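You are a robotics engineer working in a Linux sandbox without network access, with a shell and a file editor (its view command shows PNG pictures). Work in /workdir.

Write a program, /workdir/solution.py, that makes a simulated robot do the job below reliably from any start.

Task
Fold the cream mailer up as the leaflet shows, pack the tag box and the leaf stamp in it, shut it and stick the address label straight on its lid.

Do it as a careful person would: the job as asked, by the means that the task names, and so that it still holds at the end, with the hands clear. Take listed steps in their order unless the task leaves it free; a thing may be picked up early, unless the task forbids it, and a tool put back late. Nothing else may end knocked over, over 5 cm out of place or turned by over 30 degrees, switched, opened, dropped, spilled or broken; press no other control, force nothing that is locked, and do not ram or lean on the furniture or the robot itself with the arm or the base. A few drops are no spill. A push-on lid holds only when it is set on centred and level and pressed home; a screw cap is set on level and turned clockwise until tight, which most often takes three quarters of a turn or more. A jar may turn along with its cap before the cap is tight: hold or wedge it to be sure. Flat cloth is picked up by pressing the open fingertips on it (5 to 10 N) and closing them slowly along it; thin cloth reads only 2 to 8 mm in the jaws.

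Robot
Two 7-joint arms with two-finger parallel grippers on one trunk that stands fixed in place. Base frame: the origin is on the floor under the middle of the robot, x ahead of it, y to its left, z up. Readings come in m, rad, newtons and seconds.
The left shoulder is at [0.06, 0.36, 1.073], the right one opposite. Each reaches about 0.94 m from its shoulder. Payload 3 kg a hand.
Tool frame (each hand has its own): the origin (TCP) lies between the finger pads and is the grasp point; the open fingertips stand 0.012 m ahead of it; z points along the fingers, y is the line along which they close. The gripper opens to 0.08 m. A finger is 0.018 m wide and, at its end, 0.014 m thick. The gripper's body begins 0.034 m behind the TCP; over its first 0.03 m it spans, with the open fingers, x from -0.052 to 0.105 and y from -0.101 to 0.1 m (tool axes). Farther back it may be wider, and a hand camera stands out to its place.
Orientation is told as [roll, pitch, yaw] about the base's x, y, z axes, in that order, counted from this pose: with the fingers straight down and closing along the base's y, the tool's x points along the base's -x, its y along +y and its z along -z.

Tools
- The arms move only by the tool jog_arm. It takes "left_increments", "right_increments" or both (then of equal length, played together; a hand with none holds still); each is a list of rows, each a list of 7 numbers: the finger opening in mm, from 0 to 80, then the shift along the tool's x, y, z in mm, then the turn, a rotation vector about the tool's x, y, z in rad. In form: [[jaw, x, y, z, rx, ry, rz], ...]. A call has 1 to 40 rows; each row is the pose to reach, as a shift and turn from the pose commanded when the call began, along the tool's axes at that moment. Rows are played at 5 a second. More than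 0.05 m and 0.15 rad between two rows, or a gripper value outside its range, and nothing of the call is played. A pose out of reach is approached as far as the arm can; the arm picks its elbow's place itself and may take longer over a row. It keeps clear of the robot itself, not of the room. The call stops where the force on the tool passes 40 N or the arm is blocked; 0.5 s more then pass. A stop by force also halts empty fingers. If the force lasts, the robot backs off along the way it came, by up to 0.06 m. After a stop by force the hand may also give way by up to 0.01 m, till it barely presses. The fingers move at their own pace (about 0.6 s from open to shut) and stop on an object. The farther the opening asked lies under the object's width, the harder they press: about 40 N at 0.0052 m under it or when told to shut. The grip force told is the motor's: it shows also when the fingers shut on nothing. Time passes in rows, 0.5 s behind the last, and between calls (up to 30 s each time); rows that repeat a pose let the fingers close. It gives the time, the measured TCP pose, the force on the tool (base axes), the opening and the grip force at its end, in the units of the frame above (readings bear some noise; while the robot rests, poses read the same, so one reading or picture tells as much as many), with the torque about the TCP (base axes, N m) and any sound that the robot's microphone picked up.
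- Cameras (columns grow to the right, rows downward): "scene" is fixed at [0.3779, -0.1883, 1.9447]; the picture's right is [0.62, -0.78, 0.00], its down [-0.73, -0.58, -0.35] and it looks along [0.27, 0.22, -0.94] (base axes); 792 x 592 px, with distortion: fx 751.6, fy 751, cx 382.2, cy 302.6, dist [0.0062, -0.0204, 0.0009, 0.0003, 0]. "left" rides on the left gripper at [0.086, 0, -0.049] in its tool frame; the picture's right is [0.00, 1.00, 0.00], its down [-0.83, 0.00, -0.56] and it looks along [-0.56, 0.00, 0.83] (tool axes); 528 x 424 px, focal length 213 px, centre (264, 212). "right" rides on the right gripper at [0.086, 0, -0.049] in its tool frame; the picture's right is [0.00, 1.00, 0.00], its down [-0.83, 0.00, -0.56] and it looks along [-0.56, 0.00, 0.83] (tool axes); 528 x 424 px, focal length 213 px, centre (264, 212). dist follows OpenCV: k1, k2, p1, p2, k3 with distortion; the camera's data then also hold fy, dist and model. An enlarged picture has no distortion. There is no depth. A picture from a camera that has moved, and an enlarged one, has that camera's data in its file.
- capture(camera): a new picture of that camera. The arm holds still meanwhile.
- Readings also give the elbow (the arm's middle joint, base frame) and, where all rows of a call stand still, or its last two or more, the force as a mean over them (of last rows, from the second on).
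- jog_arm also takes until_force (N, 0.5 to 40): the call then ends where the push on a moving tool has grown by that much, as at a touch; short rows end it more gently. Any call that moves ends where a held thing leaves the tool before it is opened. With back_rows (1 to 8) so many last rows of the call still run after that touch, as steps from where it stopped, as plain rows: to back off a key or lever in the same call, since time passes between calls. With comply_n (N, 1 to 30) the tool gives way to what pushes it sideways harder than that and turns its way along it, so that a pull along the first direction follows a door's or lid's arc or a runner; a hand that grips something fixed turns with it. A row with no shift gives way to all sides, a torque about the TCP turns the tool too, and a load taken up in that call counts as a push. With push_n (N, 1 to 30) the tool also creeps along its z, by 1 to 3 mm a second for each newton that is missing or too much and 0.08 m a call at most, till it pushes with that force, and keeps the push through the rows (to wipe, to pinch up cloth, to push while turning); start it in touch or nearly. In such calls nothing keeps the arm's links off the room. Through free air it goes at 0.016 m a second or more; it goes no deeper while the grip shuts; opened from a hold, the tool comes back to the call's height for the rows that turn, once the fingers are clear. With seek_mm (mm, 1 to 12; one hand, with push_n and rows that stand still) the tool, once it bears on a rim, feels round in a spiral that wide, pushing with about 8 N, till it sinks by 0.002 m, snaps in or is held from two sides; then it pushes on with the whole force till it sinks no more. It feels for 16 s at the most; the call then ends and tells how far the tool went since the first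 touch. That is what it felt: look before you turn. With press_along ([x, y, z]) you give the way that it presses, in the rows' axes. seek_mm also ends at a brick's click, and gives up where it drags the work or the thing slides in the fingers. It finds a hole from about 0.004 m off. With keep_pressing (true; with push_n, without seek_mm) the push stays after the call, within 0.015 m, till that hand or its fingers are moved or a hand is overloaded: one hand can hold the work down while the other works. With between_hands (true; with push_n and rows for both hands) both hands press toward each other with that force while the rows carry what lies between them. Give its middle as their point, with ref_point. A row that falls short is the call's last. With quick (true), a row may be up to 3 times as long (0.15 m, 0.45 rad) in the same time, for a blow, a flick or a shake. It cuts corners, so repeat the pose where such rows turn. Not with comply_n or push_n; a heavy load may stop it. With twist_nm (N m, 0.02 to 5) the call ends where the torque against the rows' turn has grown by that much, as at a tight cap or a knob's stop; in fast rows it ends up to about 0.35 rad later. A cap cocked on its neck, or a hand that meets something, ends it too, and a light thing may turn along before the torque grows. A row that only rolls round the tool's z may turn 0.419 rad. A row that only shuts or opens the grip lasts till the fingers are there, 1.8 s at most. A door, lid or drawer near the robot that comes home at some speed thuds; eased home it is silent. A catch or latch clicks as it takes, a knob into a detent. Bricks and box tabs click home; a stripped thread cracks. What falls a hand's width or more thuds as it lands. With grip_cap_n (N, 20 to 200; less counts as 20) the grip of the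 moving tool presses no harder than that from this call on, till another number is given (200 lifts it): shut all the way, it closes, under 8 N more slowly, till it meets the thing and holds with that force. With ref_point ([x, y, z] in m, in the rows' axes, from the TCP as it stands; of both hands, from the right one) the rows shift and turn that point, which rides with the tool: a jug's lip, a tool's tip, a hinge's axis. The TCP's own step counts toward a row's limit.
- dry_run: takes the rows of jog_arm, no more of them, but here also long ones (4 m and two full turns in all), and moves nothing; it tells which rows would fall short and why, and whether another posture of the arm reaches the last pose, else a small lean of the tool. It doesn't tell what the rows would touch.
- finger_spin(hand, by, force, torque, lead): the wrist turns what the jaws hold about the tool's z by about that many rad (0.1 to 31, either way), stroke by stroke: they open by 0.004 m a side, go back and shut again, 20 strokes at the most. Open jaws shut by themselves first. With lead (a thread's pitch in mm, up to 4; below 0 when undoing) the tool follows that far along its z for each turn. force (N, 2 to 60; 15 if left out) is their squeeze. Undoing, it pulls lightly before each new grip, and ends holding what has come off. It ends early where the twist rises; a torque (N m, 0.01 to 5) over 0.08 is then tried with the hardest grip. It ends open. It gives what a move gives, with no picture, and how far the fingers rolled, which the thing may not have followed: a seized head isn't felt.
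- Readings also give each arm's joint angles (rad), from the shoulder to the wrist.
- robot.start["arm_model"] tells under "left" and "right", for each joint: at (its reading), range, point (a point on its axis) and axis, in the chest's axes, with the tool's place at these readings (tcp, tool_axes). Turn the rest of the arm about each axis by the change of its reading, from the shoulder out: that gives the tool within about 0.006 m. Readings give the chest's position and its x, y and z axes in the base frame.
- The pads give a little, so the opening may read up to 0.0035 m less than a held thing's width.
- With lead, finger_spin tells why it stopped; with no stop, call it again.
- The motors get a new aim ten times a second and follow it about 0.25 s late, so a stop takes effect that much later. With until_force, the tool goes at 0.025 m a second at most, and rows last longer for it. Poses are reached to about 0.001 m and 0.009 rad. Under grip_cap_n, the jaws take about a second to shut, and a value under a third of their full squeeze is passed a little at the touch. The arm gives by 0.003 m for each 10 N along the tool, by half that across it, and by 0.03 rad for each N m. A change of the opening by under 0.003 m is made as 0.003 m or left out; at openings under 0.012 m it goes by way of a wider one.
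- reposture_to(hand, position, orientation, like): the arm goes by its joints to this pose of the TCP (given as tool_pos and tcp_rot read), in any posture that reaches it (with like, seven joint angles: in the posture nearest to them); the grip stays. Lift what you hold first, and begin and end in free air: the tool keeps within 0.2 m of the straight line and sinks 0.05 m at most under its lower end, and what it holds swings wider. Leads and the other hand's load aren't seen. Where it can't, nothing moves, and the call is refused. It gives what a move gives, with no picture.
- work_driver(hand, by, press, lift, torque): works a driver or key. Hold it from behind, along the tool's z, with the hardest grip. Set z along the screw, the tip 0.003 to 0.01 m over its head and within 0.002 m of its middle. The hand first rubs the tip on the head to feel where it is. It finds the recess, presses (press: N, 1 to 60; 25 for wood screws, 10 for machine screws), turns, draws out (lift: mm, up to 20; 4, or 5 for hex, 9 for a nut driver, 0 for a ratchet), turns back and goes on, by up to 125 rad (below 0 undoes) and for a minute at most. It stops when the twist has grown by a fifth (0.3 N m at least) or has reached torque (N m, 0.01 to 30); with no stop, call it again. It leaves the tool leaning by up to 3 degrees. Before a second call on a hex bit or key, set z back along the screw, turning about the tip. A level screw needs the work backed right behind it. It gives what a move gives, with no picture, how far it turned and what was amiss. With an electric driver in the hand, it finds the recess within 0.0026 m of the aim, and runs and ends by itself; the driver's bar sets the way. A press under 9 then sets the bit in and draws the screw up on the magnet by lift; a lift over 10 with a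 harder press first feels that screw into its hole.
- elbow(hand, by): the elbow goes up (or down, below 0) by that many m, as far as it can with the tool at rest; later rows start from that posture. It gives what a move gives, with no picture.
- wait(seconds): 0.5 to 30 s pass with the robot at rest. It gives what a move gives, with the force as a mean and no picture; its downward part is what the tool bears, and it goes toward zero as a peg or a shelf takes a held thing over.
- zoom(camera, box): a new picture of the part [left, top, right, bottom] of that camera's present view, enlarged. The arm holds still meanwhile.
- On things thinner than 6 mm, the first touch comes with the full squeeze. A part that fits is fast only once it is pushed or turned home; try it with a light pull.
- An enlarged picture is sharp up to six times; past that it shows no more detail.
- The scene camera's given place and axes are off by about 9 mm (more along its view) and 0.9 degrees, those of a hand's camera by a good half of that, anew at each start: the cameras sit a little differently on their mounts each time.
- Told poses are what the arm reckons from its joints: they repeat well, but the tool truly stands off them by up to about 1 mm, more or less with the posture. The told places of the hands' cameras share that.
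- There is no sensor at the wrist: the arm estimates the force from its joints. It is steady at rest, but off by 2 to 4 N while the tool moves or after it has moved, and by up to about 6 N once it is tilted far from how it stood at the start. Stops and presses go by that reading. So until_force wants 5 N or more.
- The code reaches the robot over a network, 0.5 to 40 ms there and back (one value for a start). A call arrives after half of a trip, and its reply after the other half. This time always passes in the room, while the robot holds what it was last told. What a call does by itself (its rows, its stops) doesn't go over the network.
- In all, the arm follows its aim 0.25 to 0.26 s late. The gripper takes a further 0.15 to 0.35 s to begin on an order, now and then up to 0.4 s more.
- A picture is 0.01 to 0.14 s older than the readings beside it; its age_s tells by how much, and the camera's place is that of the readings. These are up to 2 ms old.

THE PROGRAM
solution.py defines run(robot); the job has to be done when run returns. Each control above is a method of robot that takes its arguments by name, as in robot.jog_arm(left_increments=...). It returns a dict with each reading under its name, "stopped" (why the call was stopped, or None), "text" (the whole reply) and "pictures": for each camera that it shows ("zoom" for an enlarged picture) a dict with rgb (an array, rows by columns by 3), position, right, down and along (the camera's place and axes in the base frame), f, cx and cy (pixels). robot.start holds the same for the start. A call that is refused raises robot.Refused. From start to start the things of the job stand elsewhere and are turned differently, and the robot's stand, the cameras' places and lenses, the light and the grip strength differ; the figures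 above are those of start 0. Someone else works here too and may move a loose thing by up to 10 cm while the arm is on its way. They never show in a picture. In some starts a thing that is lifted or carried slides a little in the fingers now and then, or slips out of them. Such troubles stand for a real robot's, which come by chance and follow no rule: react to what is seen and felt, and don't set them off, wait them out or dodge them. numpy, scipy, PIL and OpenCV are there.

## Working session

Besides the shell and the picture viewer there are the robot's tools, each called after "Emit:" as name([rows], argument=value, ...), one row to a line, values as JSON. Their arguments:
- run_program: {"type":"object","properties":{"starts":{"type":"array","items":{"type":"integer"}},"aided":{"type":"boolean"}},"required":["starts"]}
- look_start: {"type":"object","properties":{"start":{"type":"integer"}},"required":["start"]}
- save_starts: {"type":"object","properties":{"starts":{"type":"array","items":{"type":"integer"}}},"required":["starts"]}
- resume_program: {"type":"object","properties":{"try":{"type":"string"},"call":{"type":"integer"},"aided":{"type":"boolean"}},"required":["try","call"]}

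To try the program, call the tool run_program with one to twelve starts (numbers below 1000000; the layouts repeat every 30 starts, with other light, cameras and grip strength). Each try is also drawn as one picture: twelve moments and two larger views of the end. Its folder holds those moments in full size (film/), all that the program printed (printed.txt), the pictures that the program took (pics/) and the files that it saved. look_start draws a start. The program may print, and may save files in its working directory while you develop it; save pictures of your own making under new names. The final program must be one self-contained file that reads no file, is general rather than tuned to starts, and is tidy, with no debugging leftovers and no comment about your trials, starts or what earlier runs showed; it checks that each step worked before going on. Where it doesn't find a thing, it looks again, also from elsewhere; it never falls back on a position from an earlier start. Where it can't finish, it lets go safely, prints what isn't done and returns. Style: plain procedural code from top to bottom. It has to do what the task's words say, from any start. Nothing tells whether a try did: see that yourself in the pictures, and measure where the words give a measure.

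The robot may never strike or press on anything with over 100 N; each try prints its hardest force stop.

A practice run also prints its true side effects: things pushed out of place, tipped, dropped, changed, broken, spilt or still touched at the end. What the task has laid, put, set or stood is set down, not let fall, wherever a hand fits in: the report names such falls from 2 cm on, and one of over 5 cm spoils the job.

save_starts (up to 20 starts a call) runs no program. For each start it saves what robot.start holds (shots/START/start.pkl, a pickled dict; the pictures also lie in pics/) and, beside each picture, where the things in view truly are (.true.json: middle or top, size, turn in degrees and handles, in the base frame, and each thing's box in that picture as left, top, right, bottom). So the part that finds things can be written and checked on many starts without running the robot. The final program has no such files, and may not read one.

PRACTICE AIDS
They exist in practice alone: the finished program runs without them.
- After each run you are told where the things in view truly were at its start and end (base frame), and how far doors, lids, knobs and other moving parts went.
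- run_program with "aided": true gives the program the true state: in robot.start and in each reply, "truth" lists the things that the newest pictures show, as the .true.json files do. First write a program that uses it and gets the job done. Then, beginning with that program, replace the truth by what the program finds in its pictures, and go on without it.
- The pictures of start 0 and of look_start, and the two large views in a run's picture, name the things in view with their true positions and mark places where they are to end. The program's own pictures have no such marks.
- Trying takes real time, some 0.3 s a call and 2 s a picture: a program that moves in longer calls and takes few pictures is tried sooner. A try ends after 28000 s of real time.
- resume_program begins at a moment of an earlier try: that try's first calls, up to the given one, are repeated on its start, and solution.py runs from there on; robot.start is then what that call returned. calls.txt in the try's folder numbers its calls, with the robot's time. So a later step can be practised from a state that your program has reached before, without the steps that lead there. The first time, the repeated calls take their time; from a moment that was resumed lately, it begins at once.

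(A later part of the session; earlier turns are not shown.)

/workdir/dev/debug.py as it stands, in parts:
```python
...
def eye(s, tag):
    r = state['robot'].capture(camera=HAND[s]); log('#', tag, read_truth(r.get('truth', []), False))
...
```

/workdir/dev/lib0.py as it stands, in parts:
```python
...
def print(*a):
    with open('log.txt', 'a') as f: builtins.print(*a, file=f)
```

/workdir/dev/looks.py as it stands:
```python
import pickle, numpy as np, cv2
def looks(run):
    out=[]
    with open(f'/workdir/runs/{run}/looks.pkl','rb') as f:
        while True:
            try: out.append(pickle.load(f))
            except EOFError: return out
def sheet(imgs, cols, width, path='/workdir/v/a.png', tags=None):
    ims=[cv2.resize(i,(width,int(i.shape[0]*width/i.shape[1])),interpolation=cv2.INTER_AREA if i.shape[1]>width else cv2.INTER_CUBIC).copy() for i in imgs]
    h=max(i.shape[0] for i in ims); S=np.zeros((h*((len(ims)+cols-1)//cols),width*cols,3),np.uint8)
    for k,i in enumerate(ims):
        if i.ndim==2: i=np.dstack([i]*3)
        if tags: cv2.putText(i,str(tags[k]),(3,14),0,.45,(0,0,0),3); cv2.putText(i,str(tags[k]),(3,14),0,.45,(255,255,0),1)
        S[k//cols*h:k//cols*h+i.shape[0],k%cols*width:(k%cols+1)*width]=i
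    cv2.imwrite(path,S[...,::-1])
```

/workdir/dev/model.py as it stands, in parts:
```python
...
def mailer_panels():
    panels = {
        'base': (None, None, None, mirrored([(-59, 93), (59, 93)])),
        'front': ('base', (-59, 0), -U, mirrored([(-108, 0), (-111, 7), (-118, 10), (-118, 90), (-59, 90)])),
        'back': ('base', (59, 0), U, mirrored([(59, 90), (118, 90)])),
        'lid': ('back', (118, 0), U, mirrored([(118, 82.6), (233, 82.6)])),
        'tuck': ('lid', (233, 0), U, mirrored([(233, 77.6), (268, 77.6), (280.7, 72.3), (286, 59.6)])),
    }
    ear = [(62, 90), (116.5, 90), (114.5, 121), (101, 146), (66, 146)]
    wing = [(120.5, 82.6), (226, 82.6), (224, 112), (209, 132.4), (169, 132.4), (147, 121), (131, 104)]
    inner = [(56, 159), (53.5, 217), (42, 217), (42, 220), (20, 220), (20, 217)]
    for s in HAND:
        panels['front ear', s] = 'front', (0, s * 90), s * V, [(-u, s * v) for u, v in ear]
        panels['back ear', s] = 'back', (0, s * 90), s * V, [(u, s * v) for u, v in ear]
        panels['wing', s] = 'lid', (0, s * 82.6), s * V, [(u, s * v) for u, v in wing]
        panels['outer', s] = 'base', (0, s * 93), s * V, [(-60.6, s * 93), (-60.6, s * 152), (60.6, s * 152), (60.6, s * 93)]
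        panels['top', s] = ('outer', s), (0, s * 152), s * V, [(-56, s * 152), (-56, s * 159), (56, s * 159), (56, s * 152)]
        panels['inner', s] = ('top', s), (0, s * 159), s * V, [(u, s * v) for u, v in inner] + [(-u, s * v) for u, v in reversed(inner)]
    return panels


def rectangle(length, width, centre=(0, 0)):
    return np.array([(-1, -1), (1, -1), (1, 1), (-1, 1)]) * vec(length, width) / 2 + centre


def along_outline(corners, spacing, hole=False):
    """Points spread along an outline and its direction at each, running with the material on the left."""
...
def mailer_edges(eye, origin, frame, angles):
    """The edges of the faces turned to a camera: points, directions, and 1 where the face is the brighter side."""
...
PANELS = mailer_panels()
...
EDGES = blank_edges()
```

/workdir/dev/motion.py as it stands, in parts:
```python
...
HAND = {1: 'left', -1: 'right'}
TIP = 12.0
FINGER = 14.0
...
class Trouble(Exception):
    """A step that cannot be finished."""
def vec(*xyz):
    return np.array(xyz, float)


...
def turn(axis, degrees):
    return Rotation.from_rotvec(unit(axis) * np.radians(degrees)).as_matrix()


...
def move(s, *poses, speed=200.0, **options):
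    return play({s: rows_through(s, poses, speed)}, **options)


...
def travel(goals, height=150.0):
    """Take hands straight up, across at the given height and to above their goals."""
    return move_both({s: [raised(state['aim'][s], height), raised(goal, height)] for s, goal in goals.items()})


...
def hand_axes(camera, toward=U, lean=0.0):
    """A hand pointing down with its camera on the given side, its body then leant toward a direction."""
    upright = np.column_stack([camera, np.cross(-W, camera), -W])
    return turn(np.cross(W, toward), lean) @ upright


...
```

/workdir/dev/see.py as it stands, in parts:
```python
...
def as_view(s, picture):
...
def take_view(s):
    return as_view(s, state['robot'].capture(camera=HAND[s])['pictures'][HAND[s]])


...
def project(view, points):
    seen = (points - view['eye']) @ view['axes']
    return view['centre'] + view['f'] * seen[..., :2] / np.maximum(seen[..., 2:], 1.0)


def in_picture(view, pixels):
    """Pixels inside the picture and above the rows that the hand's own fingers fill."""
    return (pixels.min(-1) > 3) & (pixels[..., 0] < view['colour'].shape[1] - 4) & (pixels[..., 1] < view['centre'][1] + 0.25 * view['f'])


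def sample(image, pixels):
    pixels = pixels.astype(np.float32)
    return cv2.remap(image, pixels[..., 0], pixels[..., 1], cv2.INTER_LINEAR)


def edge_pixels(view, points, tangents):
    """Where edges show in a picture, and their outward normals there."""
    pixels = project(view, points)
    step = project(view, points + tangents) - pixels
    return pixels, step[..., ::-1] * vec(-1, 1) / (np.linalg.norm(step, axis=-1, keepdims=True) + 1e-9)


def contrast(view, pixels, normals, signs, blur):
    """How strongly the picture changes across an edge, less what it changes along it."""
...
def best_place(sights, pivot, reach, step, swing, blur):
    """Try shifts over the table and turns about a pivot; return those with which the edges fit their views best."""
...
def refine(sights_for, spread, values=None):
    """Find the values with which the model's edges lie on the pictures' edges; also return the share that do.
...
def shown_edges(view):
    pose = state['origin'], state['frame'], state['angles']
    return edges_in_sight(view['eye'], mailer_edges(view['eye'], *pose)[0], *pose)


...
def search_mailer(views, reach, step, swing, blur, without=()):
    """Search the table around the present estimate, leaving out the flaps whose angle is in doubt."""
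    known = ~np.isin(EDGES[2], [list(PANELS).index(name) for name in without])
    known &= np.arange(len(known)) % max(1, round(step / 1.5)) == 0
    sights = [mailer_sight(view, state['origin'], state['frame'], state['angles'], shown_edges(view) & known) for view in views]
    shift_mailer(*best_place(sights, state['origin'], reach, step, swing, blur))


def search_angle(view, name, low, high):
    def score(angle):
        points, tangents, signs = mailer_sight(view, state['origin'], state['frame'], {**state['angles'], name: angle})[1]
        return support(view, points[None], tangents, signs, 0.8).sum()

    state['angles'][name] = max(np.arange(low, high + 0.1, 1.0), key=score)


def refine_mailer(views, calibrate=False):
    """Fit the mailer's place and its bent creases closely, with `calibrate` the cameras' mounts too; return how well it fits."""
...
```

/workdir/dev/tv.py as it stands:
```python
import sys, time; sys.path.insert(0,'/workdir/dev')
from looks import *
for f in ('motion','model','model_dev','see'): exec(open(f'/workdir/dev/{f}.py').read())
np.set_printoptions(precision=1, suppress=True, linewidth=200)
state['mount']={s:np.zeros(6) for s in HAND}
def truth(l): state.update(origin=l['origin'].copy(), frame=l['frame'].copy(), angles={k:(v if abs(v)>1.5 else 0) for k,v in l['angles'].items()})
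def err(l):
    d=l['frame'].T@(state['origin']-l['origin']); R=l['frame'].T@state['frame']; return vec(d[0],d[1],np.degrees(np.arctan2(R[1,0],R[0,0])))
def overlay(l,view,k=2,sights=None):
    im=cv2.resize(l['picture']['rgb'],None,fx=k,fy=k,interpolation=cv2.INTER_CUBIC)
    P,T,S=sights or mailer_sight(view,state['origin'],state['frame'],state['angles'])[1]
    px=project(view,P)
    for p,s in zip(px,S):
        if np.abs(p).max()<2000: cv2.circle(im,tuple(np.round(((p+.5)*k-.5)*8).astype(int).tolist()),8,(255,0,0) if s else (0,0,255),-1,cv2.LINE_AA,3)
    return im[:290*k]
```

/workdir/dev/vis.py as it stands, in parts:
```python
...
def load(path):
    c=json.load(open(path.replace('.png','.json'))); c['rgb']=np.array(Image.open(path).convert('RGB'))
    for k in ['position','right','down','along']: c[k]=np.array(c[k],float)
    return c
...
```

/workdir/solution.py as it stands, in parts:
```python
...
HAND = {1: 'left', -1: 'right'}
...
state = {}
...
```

View /workdir/v/a.png

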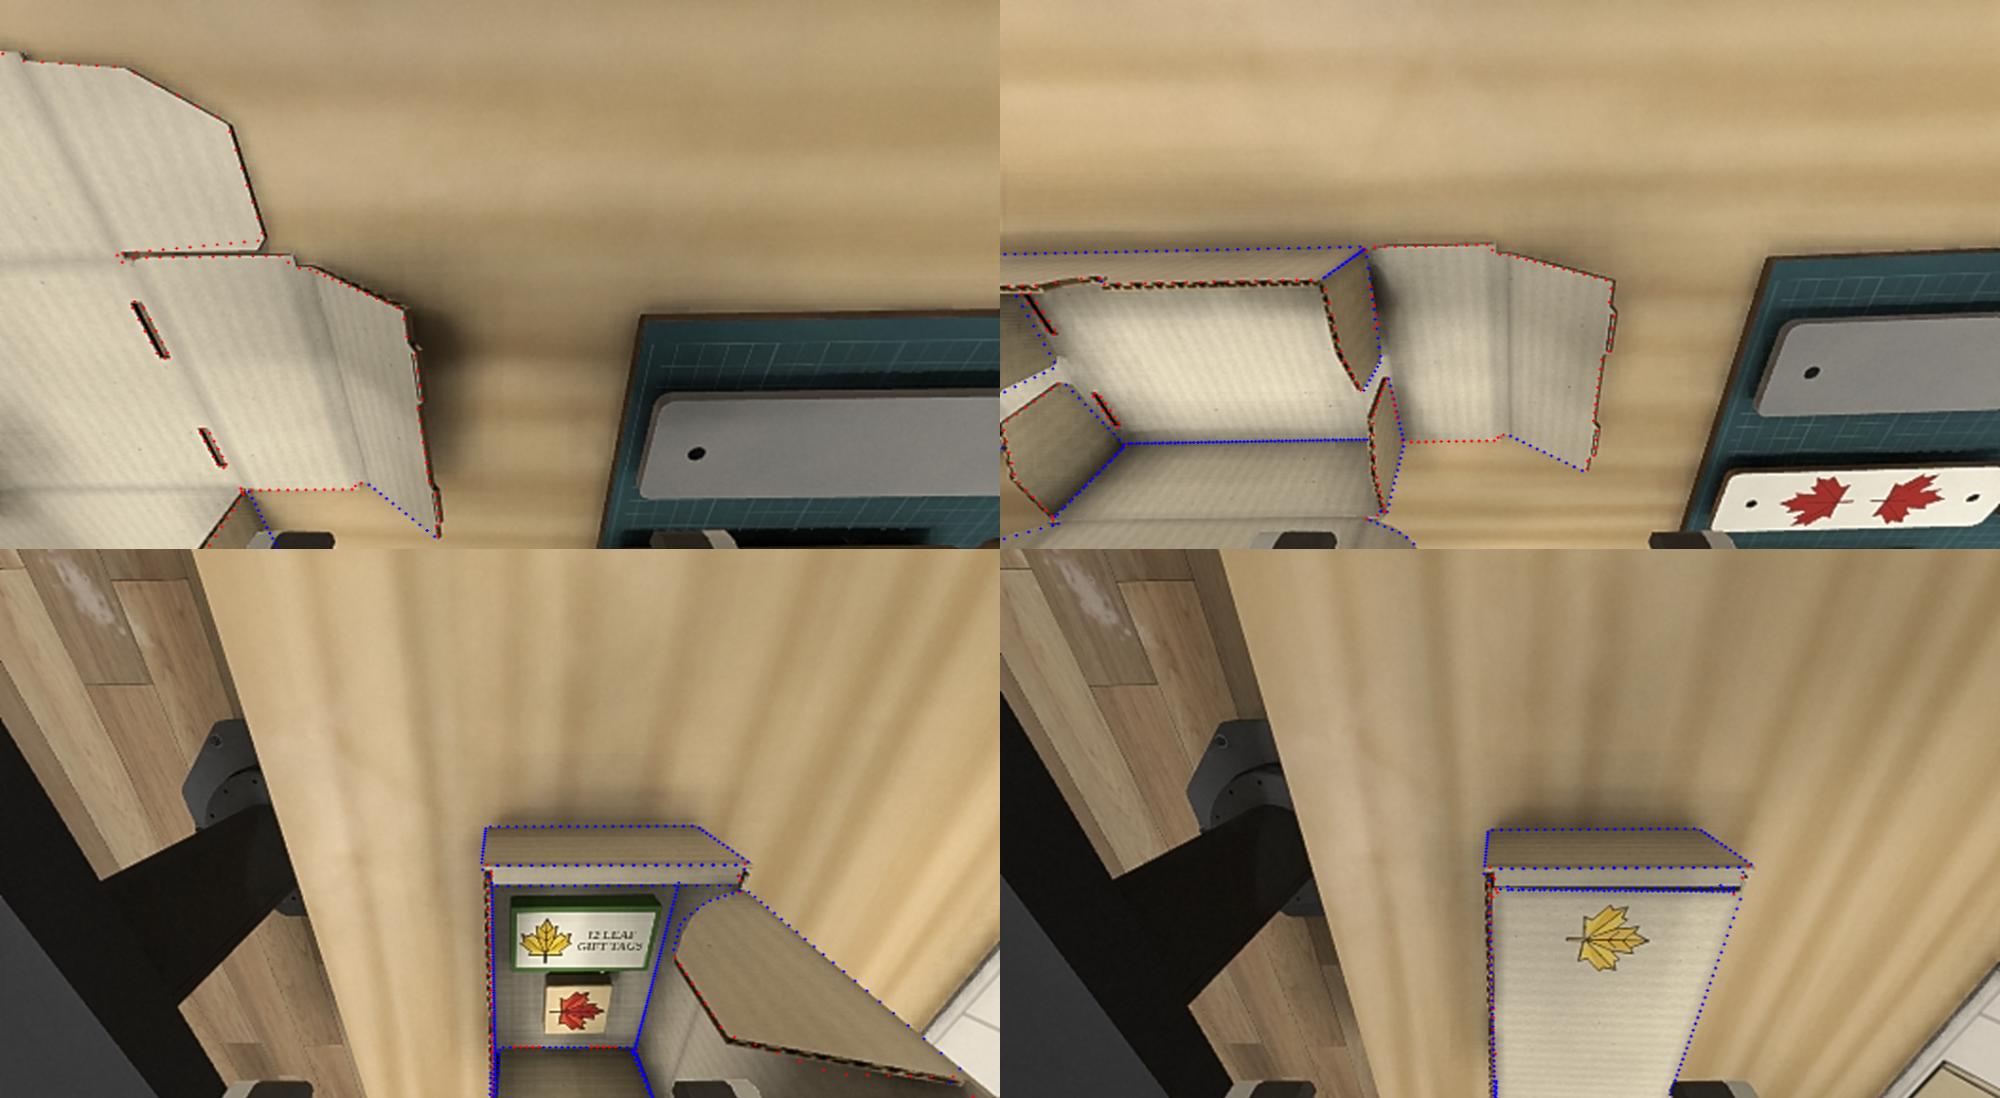

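```bash
cd /workdir
cat > dev/resid.py <<'E'
exec(open('/workdir/dev/tv.py').read())
acc={}
for run in sys.argv[1:]:
    state['mount']={s:np.zeros(6) for s in HAND}
    L=looks(run); C=[l for l in L if l['kind'] in('calib',)]
    truth(C[0])
    for it in range(3): refine_mailer([as_view(l['s'],l['picture']) for l in C],True)
    for l in L:
        if l['kind'] not in('calib','look','blank') or abs(l['angles'].get('front',0))>5: continue
        truth(l); v=as_view(l['s'],l['picture']); refine_mailer([v])
        P,T,S=mailer_edges(v['eye'],state['origin'],state['frame'],state['angles']); sh=shown_edges(v)
        px,n=edge_pixels(v,P,T); off=np.arange(-4,4.1,.125); st=contrast(v,px+off[:,None,None]*n,n,S,.8); gap=off[st.argmax(0)]
        out=np.cross(EDGES[1],W)@state['frame'].T; sc=((project(v,P+out)-px)*n).sum(1)
        flat=np.array([not state['angles'].get(k) for k in PANELS])[EDGES[2]]
        cut=((v['eye']-P)*out).sum(1)>0
        for i in np.where(sh&flat&in_picture(v,px)&(st.max(0)>.08)&(sc>.6))[0]:
            p=EDGES[0][i]; acc.setdefault((EDGES[2][i] if EDGES[2][i]<5 else 5+(EDGES[2][i]-5)%6,round(p[0],1),round(abs(p[1]),1)),[]).append((gap[i]/sc[i],cut[i],sc[i]))
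N=list(PANELS); last=None
for k in sorted(acc):
    a=np.array(acc[k])
    if k[0]!=last: print('\n',N[k[0]],end=': '); last=k[0]
    print(f'({k[1]:.0f},{k[2]:.0f}){np.median(a[:,0]):+.1f}',end=' ')
A=np.vstack(list(acc.values())); print('\ncut px',np.median((A[:,0]*A[:,2])[A[:,1]>0]),'sil px',np.median((A[:,0]*A[:,2])[A[:,1]==0]))
E
python3 dev/resid.py 053_start2
```

```text
 base: (-59,90)-0.3 (-44,87)+0.4 (-42,85)-0.1 (-42,90)-0.1 (-36,85)-0.2 (-36,90)+0.0 (-32,85)-0.2 (-32,90)-0.1 (-26,85)+0.0 (-26,90)-0.1 (-22,85)+0.0 (-22,90)-0.1 (-19,87)-0.6 (19,87)-0.2 (22,85)+0.0 (22,90)+0.1 (26,85)+0.0 (26,90)+0.0 (32,85)-0.0 (32,90)+0.1 (36,85)+0.0 (36,90)+0.0 (42,85)+0.0 (42,90)-0.2 (44,87)+0.2 (59,90)-0.1 
 front: (-118,12)+0.8 (-118,18)+0.4 (-118,22)+0.5 (-118,28)+0.5 (-118,32)+0.4 (-118,38)+0.5 (-118,42)+0.6 (-118,48)+0.5 (-118,52)+0.4 (-118,58)+0.3 (-118,62)+0.4 (-118,68)+0.3 (-118,72)+0.3 (-118,78)+0.3 (-118,82)+0.4 (-118,88)+0.5 (-114,8)-1.6 (-110,4)-1.0 (-62,90)+1.2 
 back: (62,90)+1.2 (86,90)+0.0 (91,90)-0.6 (96,90)-0.2 (101,90)-0.2 (106,90)-0.0 (111,90)-0.1 (116,90)-0.8 (118,88)+1.3 
 lid: (120,83)+0.4 (230,83)+0.9 (233,80)+0.7 
 tuck: (236,78)-0.2 (240,78)-0.2 (246,78)-0.2 (250,78)-0.3 (256,78)-0.3 (260,78)-0.3 (266,78)-0.3 (270,77)-0.1 (274,75)+0.3 (279,73)-0.4 (282,70)-0.6 (283,66)+0.4 (285,62)+0.1 (286,2)+1.0 (286,7)+1.1 (286,12)+1.1 (286,17)+0.9 (286,22)+0.7 (286,27)+0.5 (286,32)+0.4 (286,37)+0.9 (286,37)+0.2 (286,42)+0.7 (286,47)+0.5 (286,52)+0.2 (286,57)+0.0 
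 ('front ear', 1): (-116,93)-0.2 (-116,98)-0.2 (-116,103)+0.0 (-115,108)-0.1 (-115,113)-0.3 (-115,118)-0.1 (-113,124)-0.4 (-110,128)-0.5 (-108,134)-0.5 (-105,138)-0.5 (-102,144)-0.6 (-98,146)-0.5 (-94,146)-0.5 (-88,146)-0.3 (-84,146)-0.5 (-78,146)-0.2 (-74,146)-0.3 (-68,146)-0.3 (-66,144)+2.9 (-66,138)+2.6 (-65,133)+2.2 (-65,128)+1.8 (-64,123)+1.6 (-64,118)+1.2 (-64,113)+0.9 (-63,108)+0.5 (-63,103)+0.2 (-62,98)-0.3 (-62,92)-0.4 
 ('back ear', 1): (62,92)-0.7 (62,98)-0.5 (63,103)-0.1 (63,108)+0.1 (64,113)+0.7 (64,118)+0.8 (64,123)+1.0 (65,128)+1.5 (65,133)+1.8 (66,138)+2.3 (66,144)+1.5 (68,146)-0.7 (74,146)-0.5 (78,146)-0.7 (84,146)-0.7 (88,146)-0.5 (94,146)-0.7 (98,146)-0.8 (102,144)-0.4 (105,138)-0.6 (108,134)-0.2 (110,128)-0.4 (113,124)-0.4 (115,118)+0.0 (115,113)-0.2 (115,108)+0.0 (116,103)+0.0 (116,98)+0.0 (116,93)+0.1 
 ('wing', 1): (122,85)-0.4 (124,89)+0.8 (126,93)+1.4 (128,98)+1.2 (130,102)+0.5 (133,106)+0.3 (137,110)+0.1 (141,115)-0.4 (145,119)-1.2 (149,122)-1.6 (154,124)-1.0 (158,127)-0.7 (162,129)-0.6 (167,131)-0.4 (172,132)-0.3 (176,132)+0.2 (182,132)+0.0 (186,132)+0.0 (192,132)+0.1 (196,132)-0.1 (202,132)+0.1 (206,132)+0.0 (210,130)-0.5 (214,126)-1.8 (216,122)-3.2 (220,118)-3.2 (224,110)-5.3 (224,105)-4.5 (225,100)-3.6 (225,95)-2.4 (226,90)-1.0 (226,90)-1.2 (226,85)-0.1 
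 ('outer', 1): (-61,96)-0.9 (-61,100)+0.0 (-61,105)+0.0 (-61,110)+0.1 (-61,115)+0.0 (-61,120)+0.1 (-61,125)+0.0 (-61,130)+0.0 (-61,135)+0.0 (-61,140)+0.0 (-61,145)-0.1 (-61,150)-0.1 (-58,152)+1.9 (58,152)+1.6 (61,96)-0.9 (61,100)+0.0 (61,105)+0.1 (61,110)+0.0 (61,115)+0.0 (61,120)+0.0 (61,125)+0.0 (61,130)+0.0 (61,135)+0.0 (61,140)+0.0 (61,145)+0.0 (61,150)+0.2 
 ('top', 1): (-56,156)+0.0 (56,156)+0.1 
 ('inner', 1): (-56,162)+0.2 (-56,167)+0.3 (-55,172)+0.2 (-55,178)+0.1 (-55,183)+0.2 (-55,188)-0.1 (-54,193)-0.2 (-54,198)+0.0 (-54,204)-0.2 (-54,209)-0.2 (-54,214)-0.0 (-51,217)-0.1 (-45,217)-0.2 (-39,220)-2.0 (-34,220)-2.4 (-28,220)-2.3 (-23,220)-2.2 (-18,217)-0.3 (-12,217)-0.2 (-8,217)+0.0 (-2,217)-0.1 (2,217)-0.0 (8,217)-0.1 (12,217)+0.0 (18,217)+0.1 (23,220)-2.0 (28,220)-2.1 (34,220)-2.5 (39,220)-2.4 (45,217)+0.1 (51,217)+0.0 (54,214)+0.0 (54,209)-0.2 (54,204)-0.0 (54,198)-0.1 (54,193)+0.0 (55,188)+0.3 (55,183)+0.2 (55,178)+0.2 (55,172)+0.2 (56,167)+0.2 (56,162)+0.3 
cut px 0.0 sil px 0.0
```

```bash
cd /workdir && python3 - <<'E'
p='/workdir/dev/model.py'; t=open(p).read()
t=t.replace("[(-108, 0), (-111, 7), (-118, 10), (-118, 90), (-59, 90)]","[(-108, 0), (-110, 7.5), (-118.3, 11), (-118.3, 90), (-59, 90)]")
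t=t.replace("ear = [(62, 90), (116.5, 90), (114.5, 121), (101, 146), (66, 146)]","ear = [(62.5, 90), (116.5, 90), (114.5, 120.5), (100.5, 145.5), (66, 145.5), (62.8, 142)]")
t=t.replace("wing = [(120.5, 82.6), (226, 82.6), (224, 112), (209, 132.4), (169, 132.4), (147, 121), (131, 104)]","wing = [(120.5, 82.6), (226.5, 82.6), (219, 111), (208.5, 132.4), (170, 132.4), (147.7, 119.8), (133, 107), (124.5, 94)]")
t=t.replace("    inner = [(56, 159), (53.5, 217), (42, 217), (42, 220), (20, 220), (20, 217)]\n","")
t=t.replace("[(u, s * v) for u, v in inner] + [(-u, s * v) for u, v in reversed(inner)]","[(-56.2, s * 159), (-53.5, s * 217), (53.5, s * 217), (56.2, s * 159)]")
open(p,'w').write(t)
E
cat >> dev/see.py <<'E'


def look(s, *names, low=-10, high=120):
    """Update the mailer's place from a hand's picture, and the angles of the named flaps; return the first of these."""
    view = take_view(s)
    search_mailer([view], 15, 1.5, 6, 1.6, without=names)
    for name in names:
        search_angle(view, name, low, high)
    if refine_mailer([view]) < 0.7:
        raise Trouble('the mailer is not where it was')
    return state['angles'][names[0]] if names else None


def find_mailer(view, reach=120, swing=45):
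    """Search widely for the mailer in a picture from high up; while it lies flat, the camera's mount is fitted too."""
    before = dict(origin=state['origin'], frame=state['frame'], angles=dict(state['angles']), mount=dict(state['mount']))
    search_mailer([view], reach, 6, swing, 3.0)
    search_mailer([view], 8, 1.5, 4, 1.6)
    if refine_mailer([view], calibrate=not state['calibrated']) > 0.7:
        return True
    state.update(before)
    return False


# ---------------------------------------------------------------- finding the other things
# Each thing: the size of its pale top, its width and height, and a test of its colour (logs of red, green, blue).
THINGS = {
    'tag box': ((84, 42), 48, 17, lambda r, g, b: (g - r > 0.25) & (g - b > 0.35)),
    'leaf stamp': ((45, 45), 45, 18, lambda r, g, b: r - g > 0.7),
    'label': ((66, 84), 66, 75, lambda r, g, b: (np.abs(r - b) < 0.2) & (g > np.median(g) + 0.35)),
}
BOARD_SIZE, BOARD_TOP = (320, 200), TABLE + 9


def fit_rectangle(view, size, centre, turned, sign, reach, swing):
    """Find a level rectangle near a guess; return its centre, its heading and how well it fits."""
    corners, tangents = along_outline(rectangle(*size), max(size) / 30)

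    def sights(values):
        spin = turn(W, turned + values[3])
        return [(view, (centre + values[:3] + corners @ spin.T, tangents @ spin.T, np.full(len(corners), sign)))]

    coarse = max(1.5, reach / 30)
    shift, angle = best_place(sights(np.zeros(4)), centre, reach, coarse, swing, 1.6 if coarse < 3 else 3.0)
    centre, turned = centre + shift, turned + angle
    values, share = refine(sights, [5, 5, 4, 3])
    return centre + values[:3], turned + values[3], share


def colour_patch(view, name, middle, extent):
    """The middle of the largest patch of a thing's colour within a level rectangle, or None."""
    cells = np.stack(np.meshgrid(*(np.arange(-e, e, 1.5) for e in extent), [0.0]), -1)[:, :, 0] + middle
    pixels = project(view, cells)
    mask = THINGS[name][3](*np.moveaxis(sample(view['colour'], pixels), -1, 0)) & in_picture(view, pixels)
    _, patches = cv2.connectedComponents(cv2.dilate(mask.astype(np.uint8), np.ones((7, 7), np.uint8)))
    sizes = np.bincount(patches[mask], minlength=1)
    if sizes.max() < 50:
        return None
    found = cells[mask & (patches == sizes.argmax())]
    return (found.min(0) + found.max(0)) / 2


def view_down_on(point, height):
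    """A picture from the right hand's camera, held straight over a point."""
    goal = point + vec(76, 0, height - 60), hand_axes(-U, U, 10), 80.0
    travel({-1: goal}, 200)
    move(-1, goal)
    return take_view(-1)


def find_thing(name):
    """Look for a thing on the board, then beside it; return the middle of its top, its heading and the picture."""
    size, _, height, _ = THINGS[name]
    board = vec(*state['board'][:2], BOARD_TOP + height)
    for offset in ((-50, 0, 0), (50, 0, 0), (-50, 150, 0), (0, -100, 0)):
        spot = board + offset
        extent = (150, 90) if name == 'label' and not offset[1] else (200, 180)
        guess = colour_patch(view_down_on(spot, 300 - height), name, spot, extent)
        if guess is None:
            continue
        view = view_down_on(guess, 200 - height)
        top, turned, share = fit_rectangle(view, size, guess, 0.0, 1, 24, 45 if size[0] == size[1] else 90)
        if share > 0.75:
            return top, turned, view
    raise Trouble(f'the {name} is not to be seen')


def find_table_edge(views):
    """The x of the table's near edge, between the robot and the blank."""
    points = np.array([(state['origin'][0] - 190, y, TABLE) for y in range(-300, 600, 8)])
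    edges = points, np.tile(-V, (len(points), 1)), np.ones(len(points))
    shift, _ = best_place([(view, edges) for view in views], points.mean(0), (110, 0), 2, 2, 1.6)
    return points[0, 0] + shift[0]
E
sed -i 's/^TIP = 12.0$/TABLE = 740.0\nTIP = 12.0/' dev/motion.py
python3 - <<'E'
import json,glob
for k in range(30):
    T={}
    for f in glob.glob(f'/workdir/shots/{k}/**/*.true.json',recursive=True):
        T.update({x['name']:x for x in json.load(open(f))['things']})
    m=T.get('cream mailer'); b=T.get('brown project board'); l=T.get('address label')
    print(k,[round(x*1000) for x in m['centre']] if m else None,m and m['yaw']+90,[round(x*1000) for x in b['centre'][:2]] if b else None,b and b['yaw']+90,end=' | ' if k%2==0 else '\n')
E
python3 - <<'E'
exec(open('/workdir/dev/tv.py').read())
L=looks('053_start2'); C=[l for l in L if l['kind'] in('calib',)]
truth(C[0])
for it in range(3): refine_mailer([as_view(l['s'],l['picture']) for l in C],True)
print(state['mount'],err(C[0]))
ims=[]
for k,name,tn in ((30,'tag box','tag box'),(31,'leaf stamp','leaf stamp'),(39,'label','address label')):
    l=L[k]; v=as_view(l['s'],l['picture']); x=l['true'][tn]; c=1000*vec(*x['centre'])
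    g=colour_patch(v,name,vec(544,-283,749+THINGS[name][2]),(150,90)); r=fit_rectangle(v,THINGS[name][0],g,0.,1,24,90 if k!=31 else 45)
    print(name,g-c,r[0]-c,r[1],x['yaw'],r[2],x['size'])
    cells=np.stack(np.meshgrid(np.arange(60,-60,-.25),np.arange(60,-60,-.25),indexing='ij'),-1); cells=np.dstack([cells,0*cells[...,0]])@turn(W,r[1]).T+vec(*r[0][:2],749+THINGS[name][2])
    ims.append(sample(l['picture']['rgb'],project(v,cells)))
sheet(ims,3,480)
for run in ('053_start2','053_start16','053_start29'):
    L=looks(run); state.update(origin=vec(560,240,740),frame=np.eye(3),angles={},mount={s:np.zeros(6) for s in HAND},calibrated=False)
    t=time.time(); ok=find_mailer(as_view(1,L[0]['picture']),170,50); print(ok,err(L[0]),state['mount'][1],time.time()-t)
    views=[as_view(l['s'],l['picture']) for l in L[:2]]; print('edge',find_table_edge(views))
    b=L[1]['true']['brown project board']; r=fit_rectangle(views[1],BOARD_SIZE,vec(640,-190,749),0,-1,160,15); print(r,b['centre'],b['yaw'],b['size'])
E
```

```text
0 [639, 223, 741] -1.0 None None | 1 [600, 258, 741] -19.0 None None
2 [508, 133, 741] 0.0 [544, -283] 5.0 | 3 [480, 143, 741] -16.0 [578, -286] -6.0
4 [596, 200, 741] -19.0 [705, -228] -4.0 | 5 [521, 138, 741] 5.0 [607, -296] -1.0
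6 [583, 132, 741] 1.0 None None | 7 [600, 258, 741] -9.0 [735, -131] 2.0
8 [572, 272, 741] -14.0 [655, -125] -2.0 | 9 [507, 199, 741] 15.0 [611, -224] 2.0
10 [611, 179, 741] -6.0 [664, -228] 0.0 | 11 [541, 250, 741] -1.0 [599, -190] 1.0
12 [486, 166, 741] -10.0 [621, -233] 3.0 | 13 [559, 347, 741] -8.0 [586, -87] -5.0
14 [563, 238, 741] 0.0 [600, -175] 2.0 | 15 [546, 131, 741] -10.0 None None
16 [573, 319, 741] -1.0 [703, -85] -2.0 | 17 [658, 192, 741] 26.0 [727, -229] 1.0
18 [547, 300, 741] 8.0 None None | 19 [565, 262, 741] 3.0 [663, -140] -4.0
20 [526, 169, 741] -5.0 [597, -222] 0.0 | 21 [585, 201, 741] 0.0 [642, -221] -2.0
22 [516, 194, 741] -13.0 [602, -227] -4.0 | 23 [526, 196, 741] 23.0 None None
24 [622, 266, 741] 4.0 [696, -141] 4.0 | 25 [505, 295, 741] -16.0 [587, -139] 2.0
26 [454, 276, 741] 13.0 [609, -117] 0.0 | 27 [481, 222, 741] 6.0 [547, -197] -1.0
28 [579, 137, 741] -10.0 [637, -282] 5.0 | 29 [652, 299, 741] 30.0 [705, -133] -4.0
{1: array([ 1.3,  3.9,  5.5,  0.2,  0.1, -0.2]), -1: array([ -0.4,  -4.2, -17.4,  -0.2,   0.7,  -0. ])} [-0.2  0.9  0.1]
tag box [-21.8  -0.8   9. ] [0.2 1.4 7.4] 5.3733366517390415 5.0 1.0 [0.09, 0.048, 0.017]
leaf stamp [0.8 1.  9. ] [0.3 1.7 6.5] 9.034402118487344 -81.0 1.0 [0.045, 0.045, 0.018]
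label [0.  1.2 0. ] [-1.8  1.1  1.9] 5.3303352326146785 -85.0 1.0 [0.084, 0.066, 0.0]
True [-5.1 -2.1 -0. ] [ 0.1  0.3  2.5  0.3 -0.1 -0.1] 2.9944565296173096
edge 346.8731029888531
(array([ 554.8, -284.5,  743.1]), np.float64(4.7661920866060274), np.float64(0.826530612244898)) [0.544, -0.283, 0.744] -85.0 [0.2, 0.32, 0.009]
True [1.5 2.9 0.1] [-0.9  0.2 -3.2 -0.1  0.1  0. ] 3.059138059616089
edge 454.54174071440855
(array([700.4, -81.5, 745.3]), np.float64(-2.0525156556489668), np.float64(0.8469387755102041)) [0.703, -0.085, 0.744] -92.0 [0.2, 0.32, 0.009]
True [ 0.6  4.4 -0.3] [ 0.7 -1.9  4.7 -0.   0.   0. ] 2.7163708209991455
edge 498.3283846320609
(array([ 699.7, -136.8,  749.1]), np.float64(-4.02247453607829), np.float64(0.8571428571428571)) [0.705, -0.133, 0.744] -94.0 [0.2, 0.32, 0.009]
```

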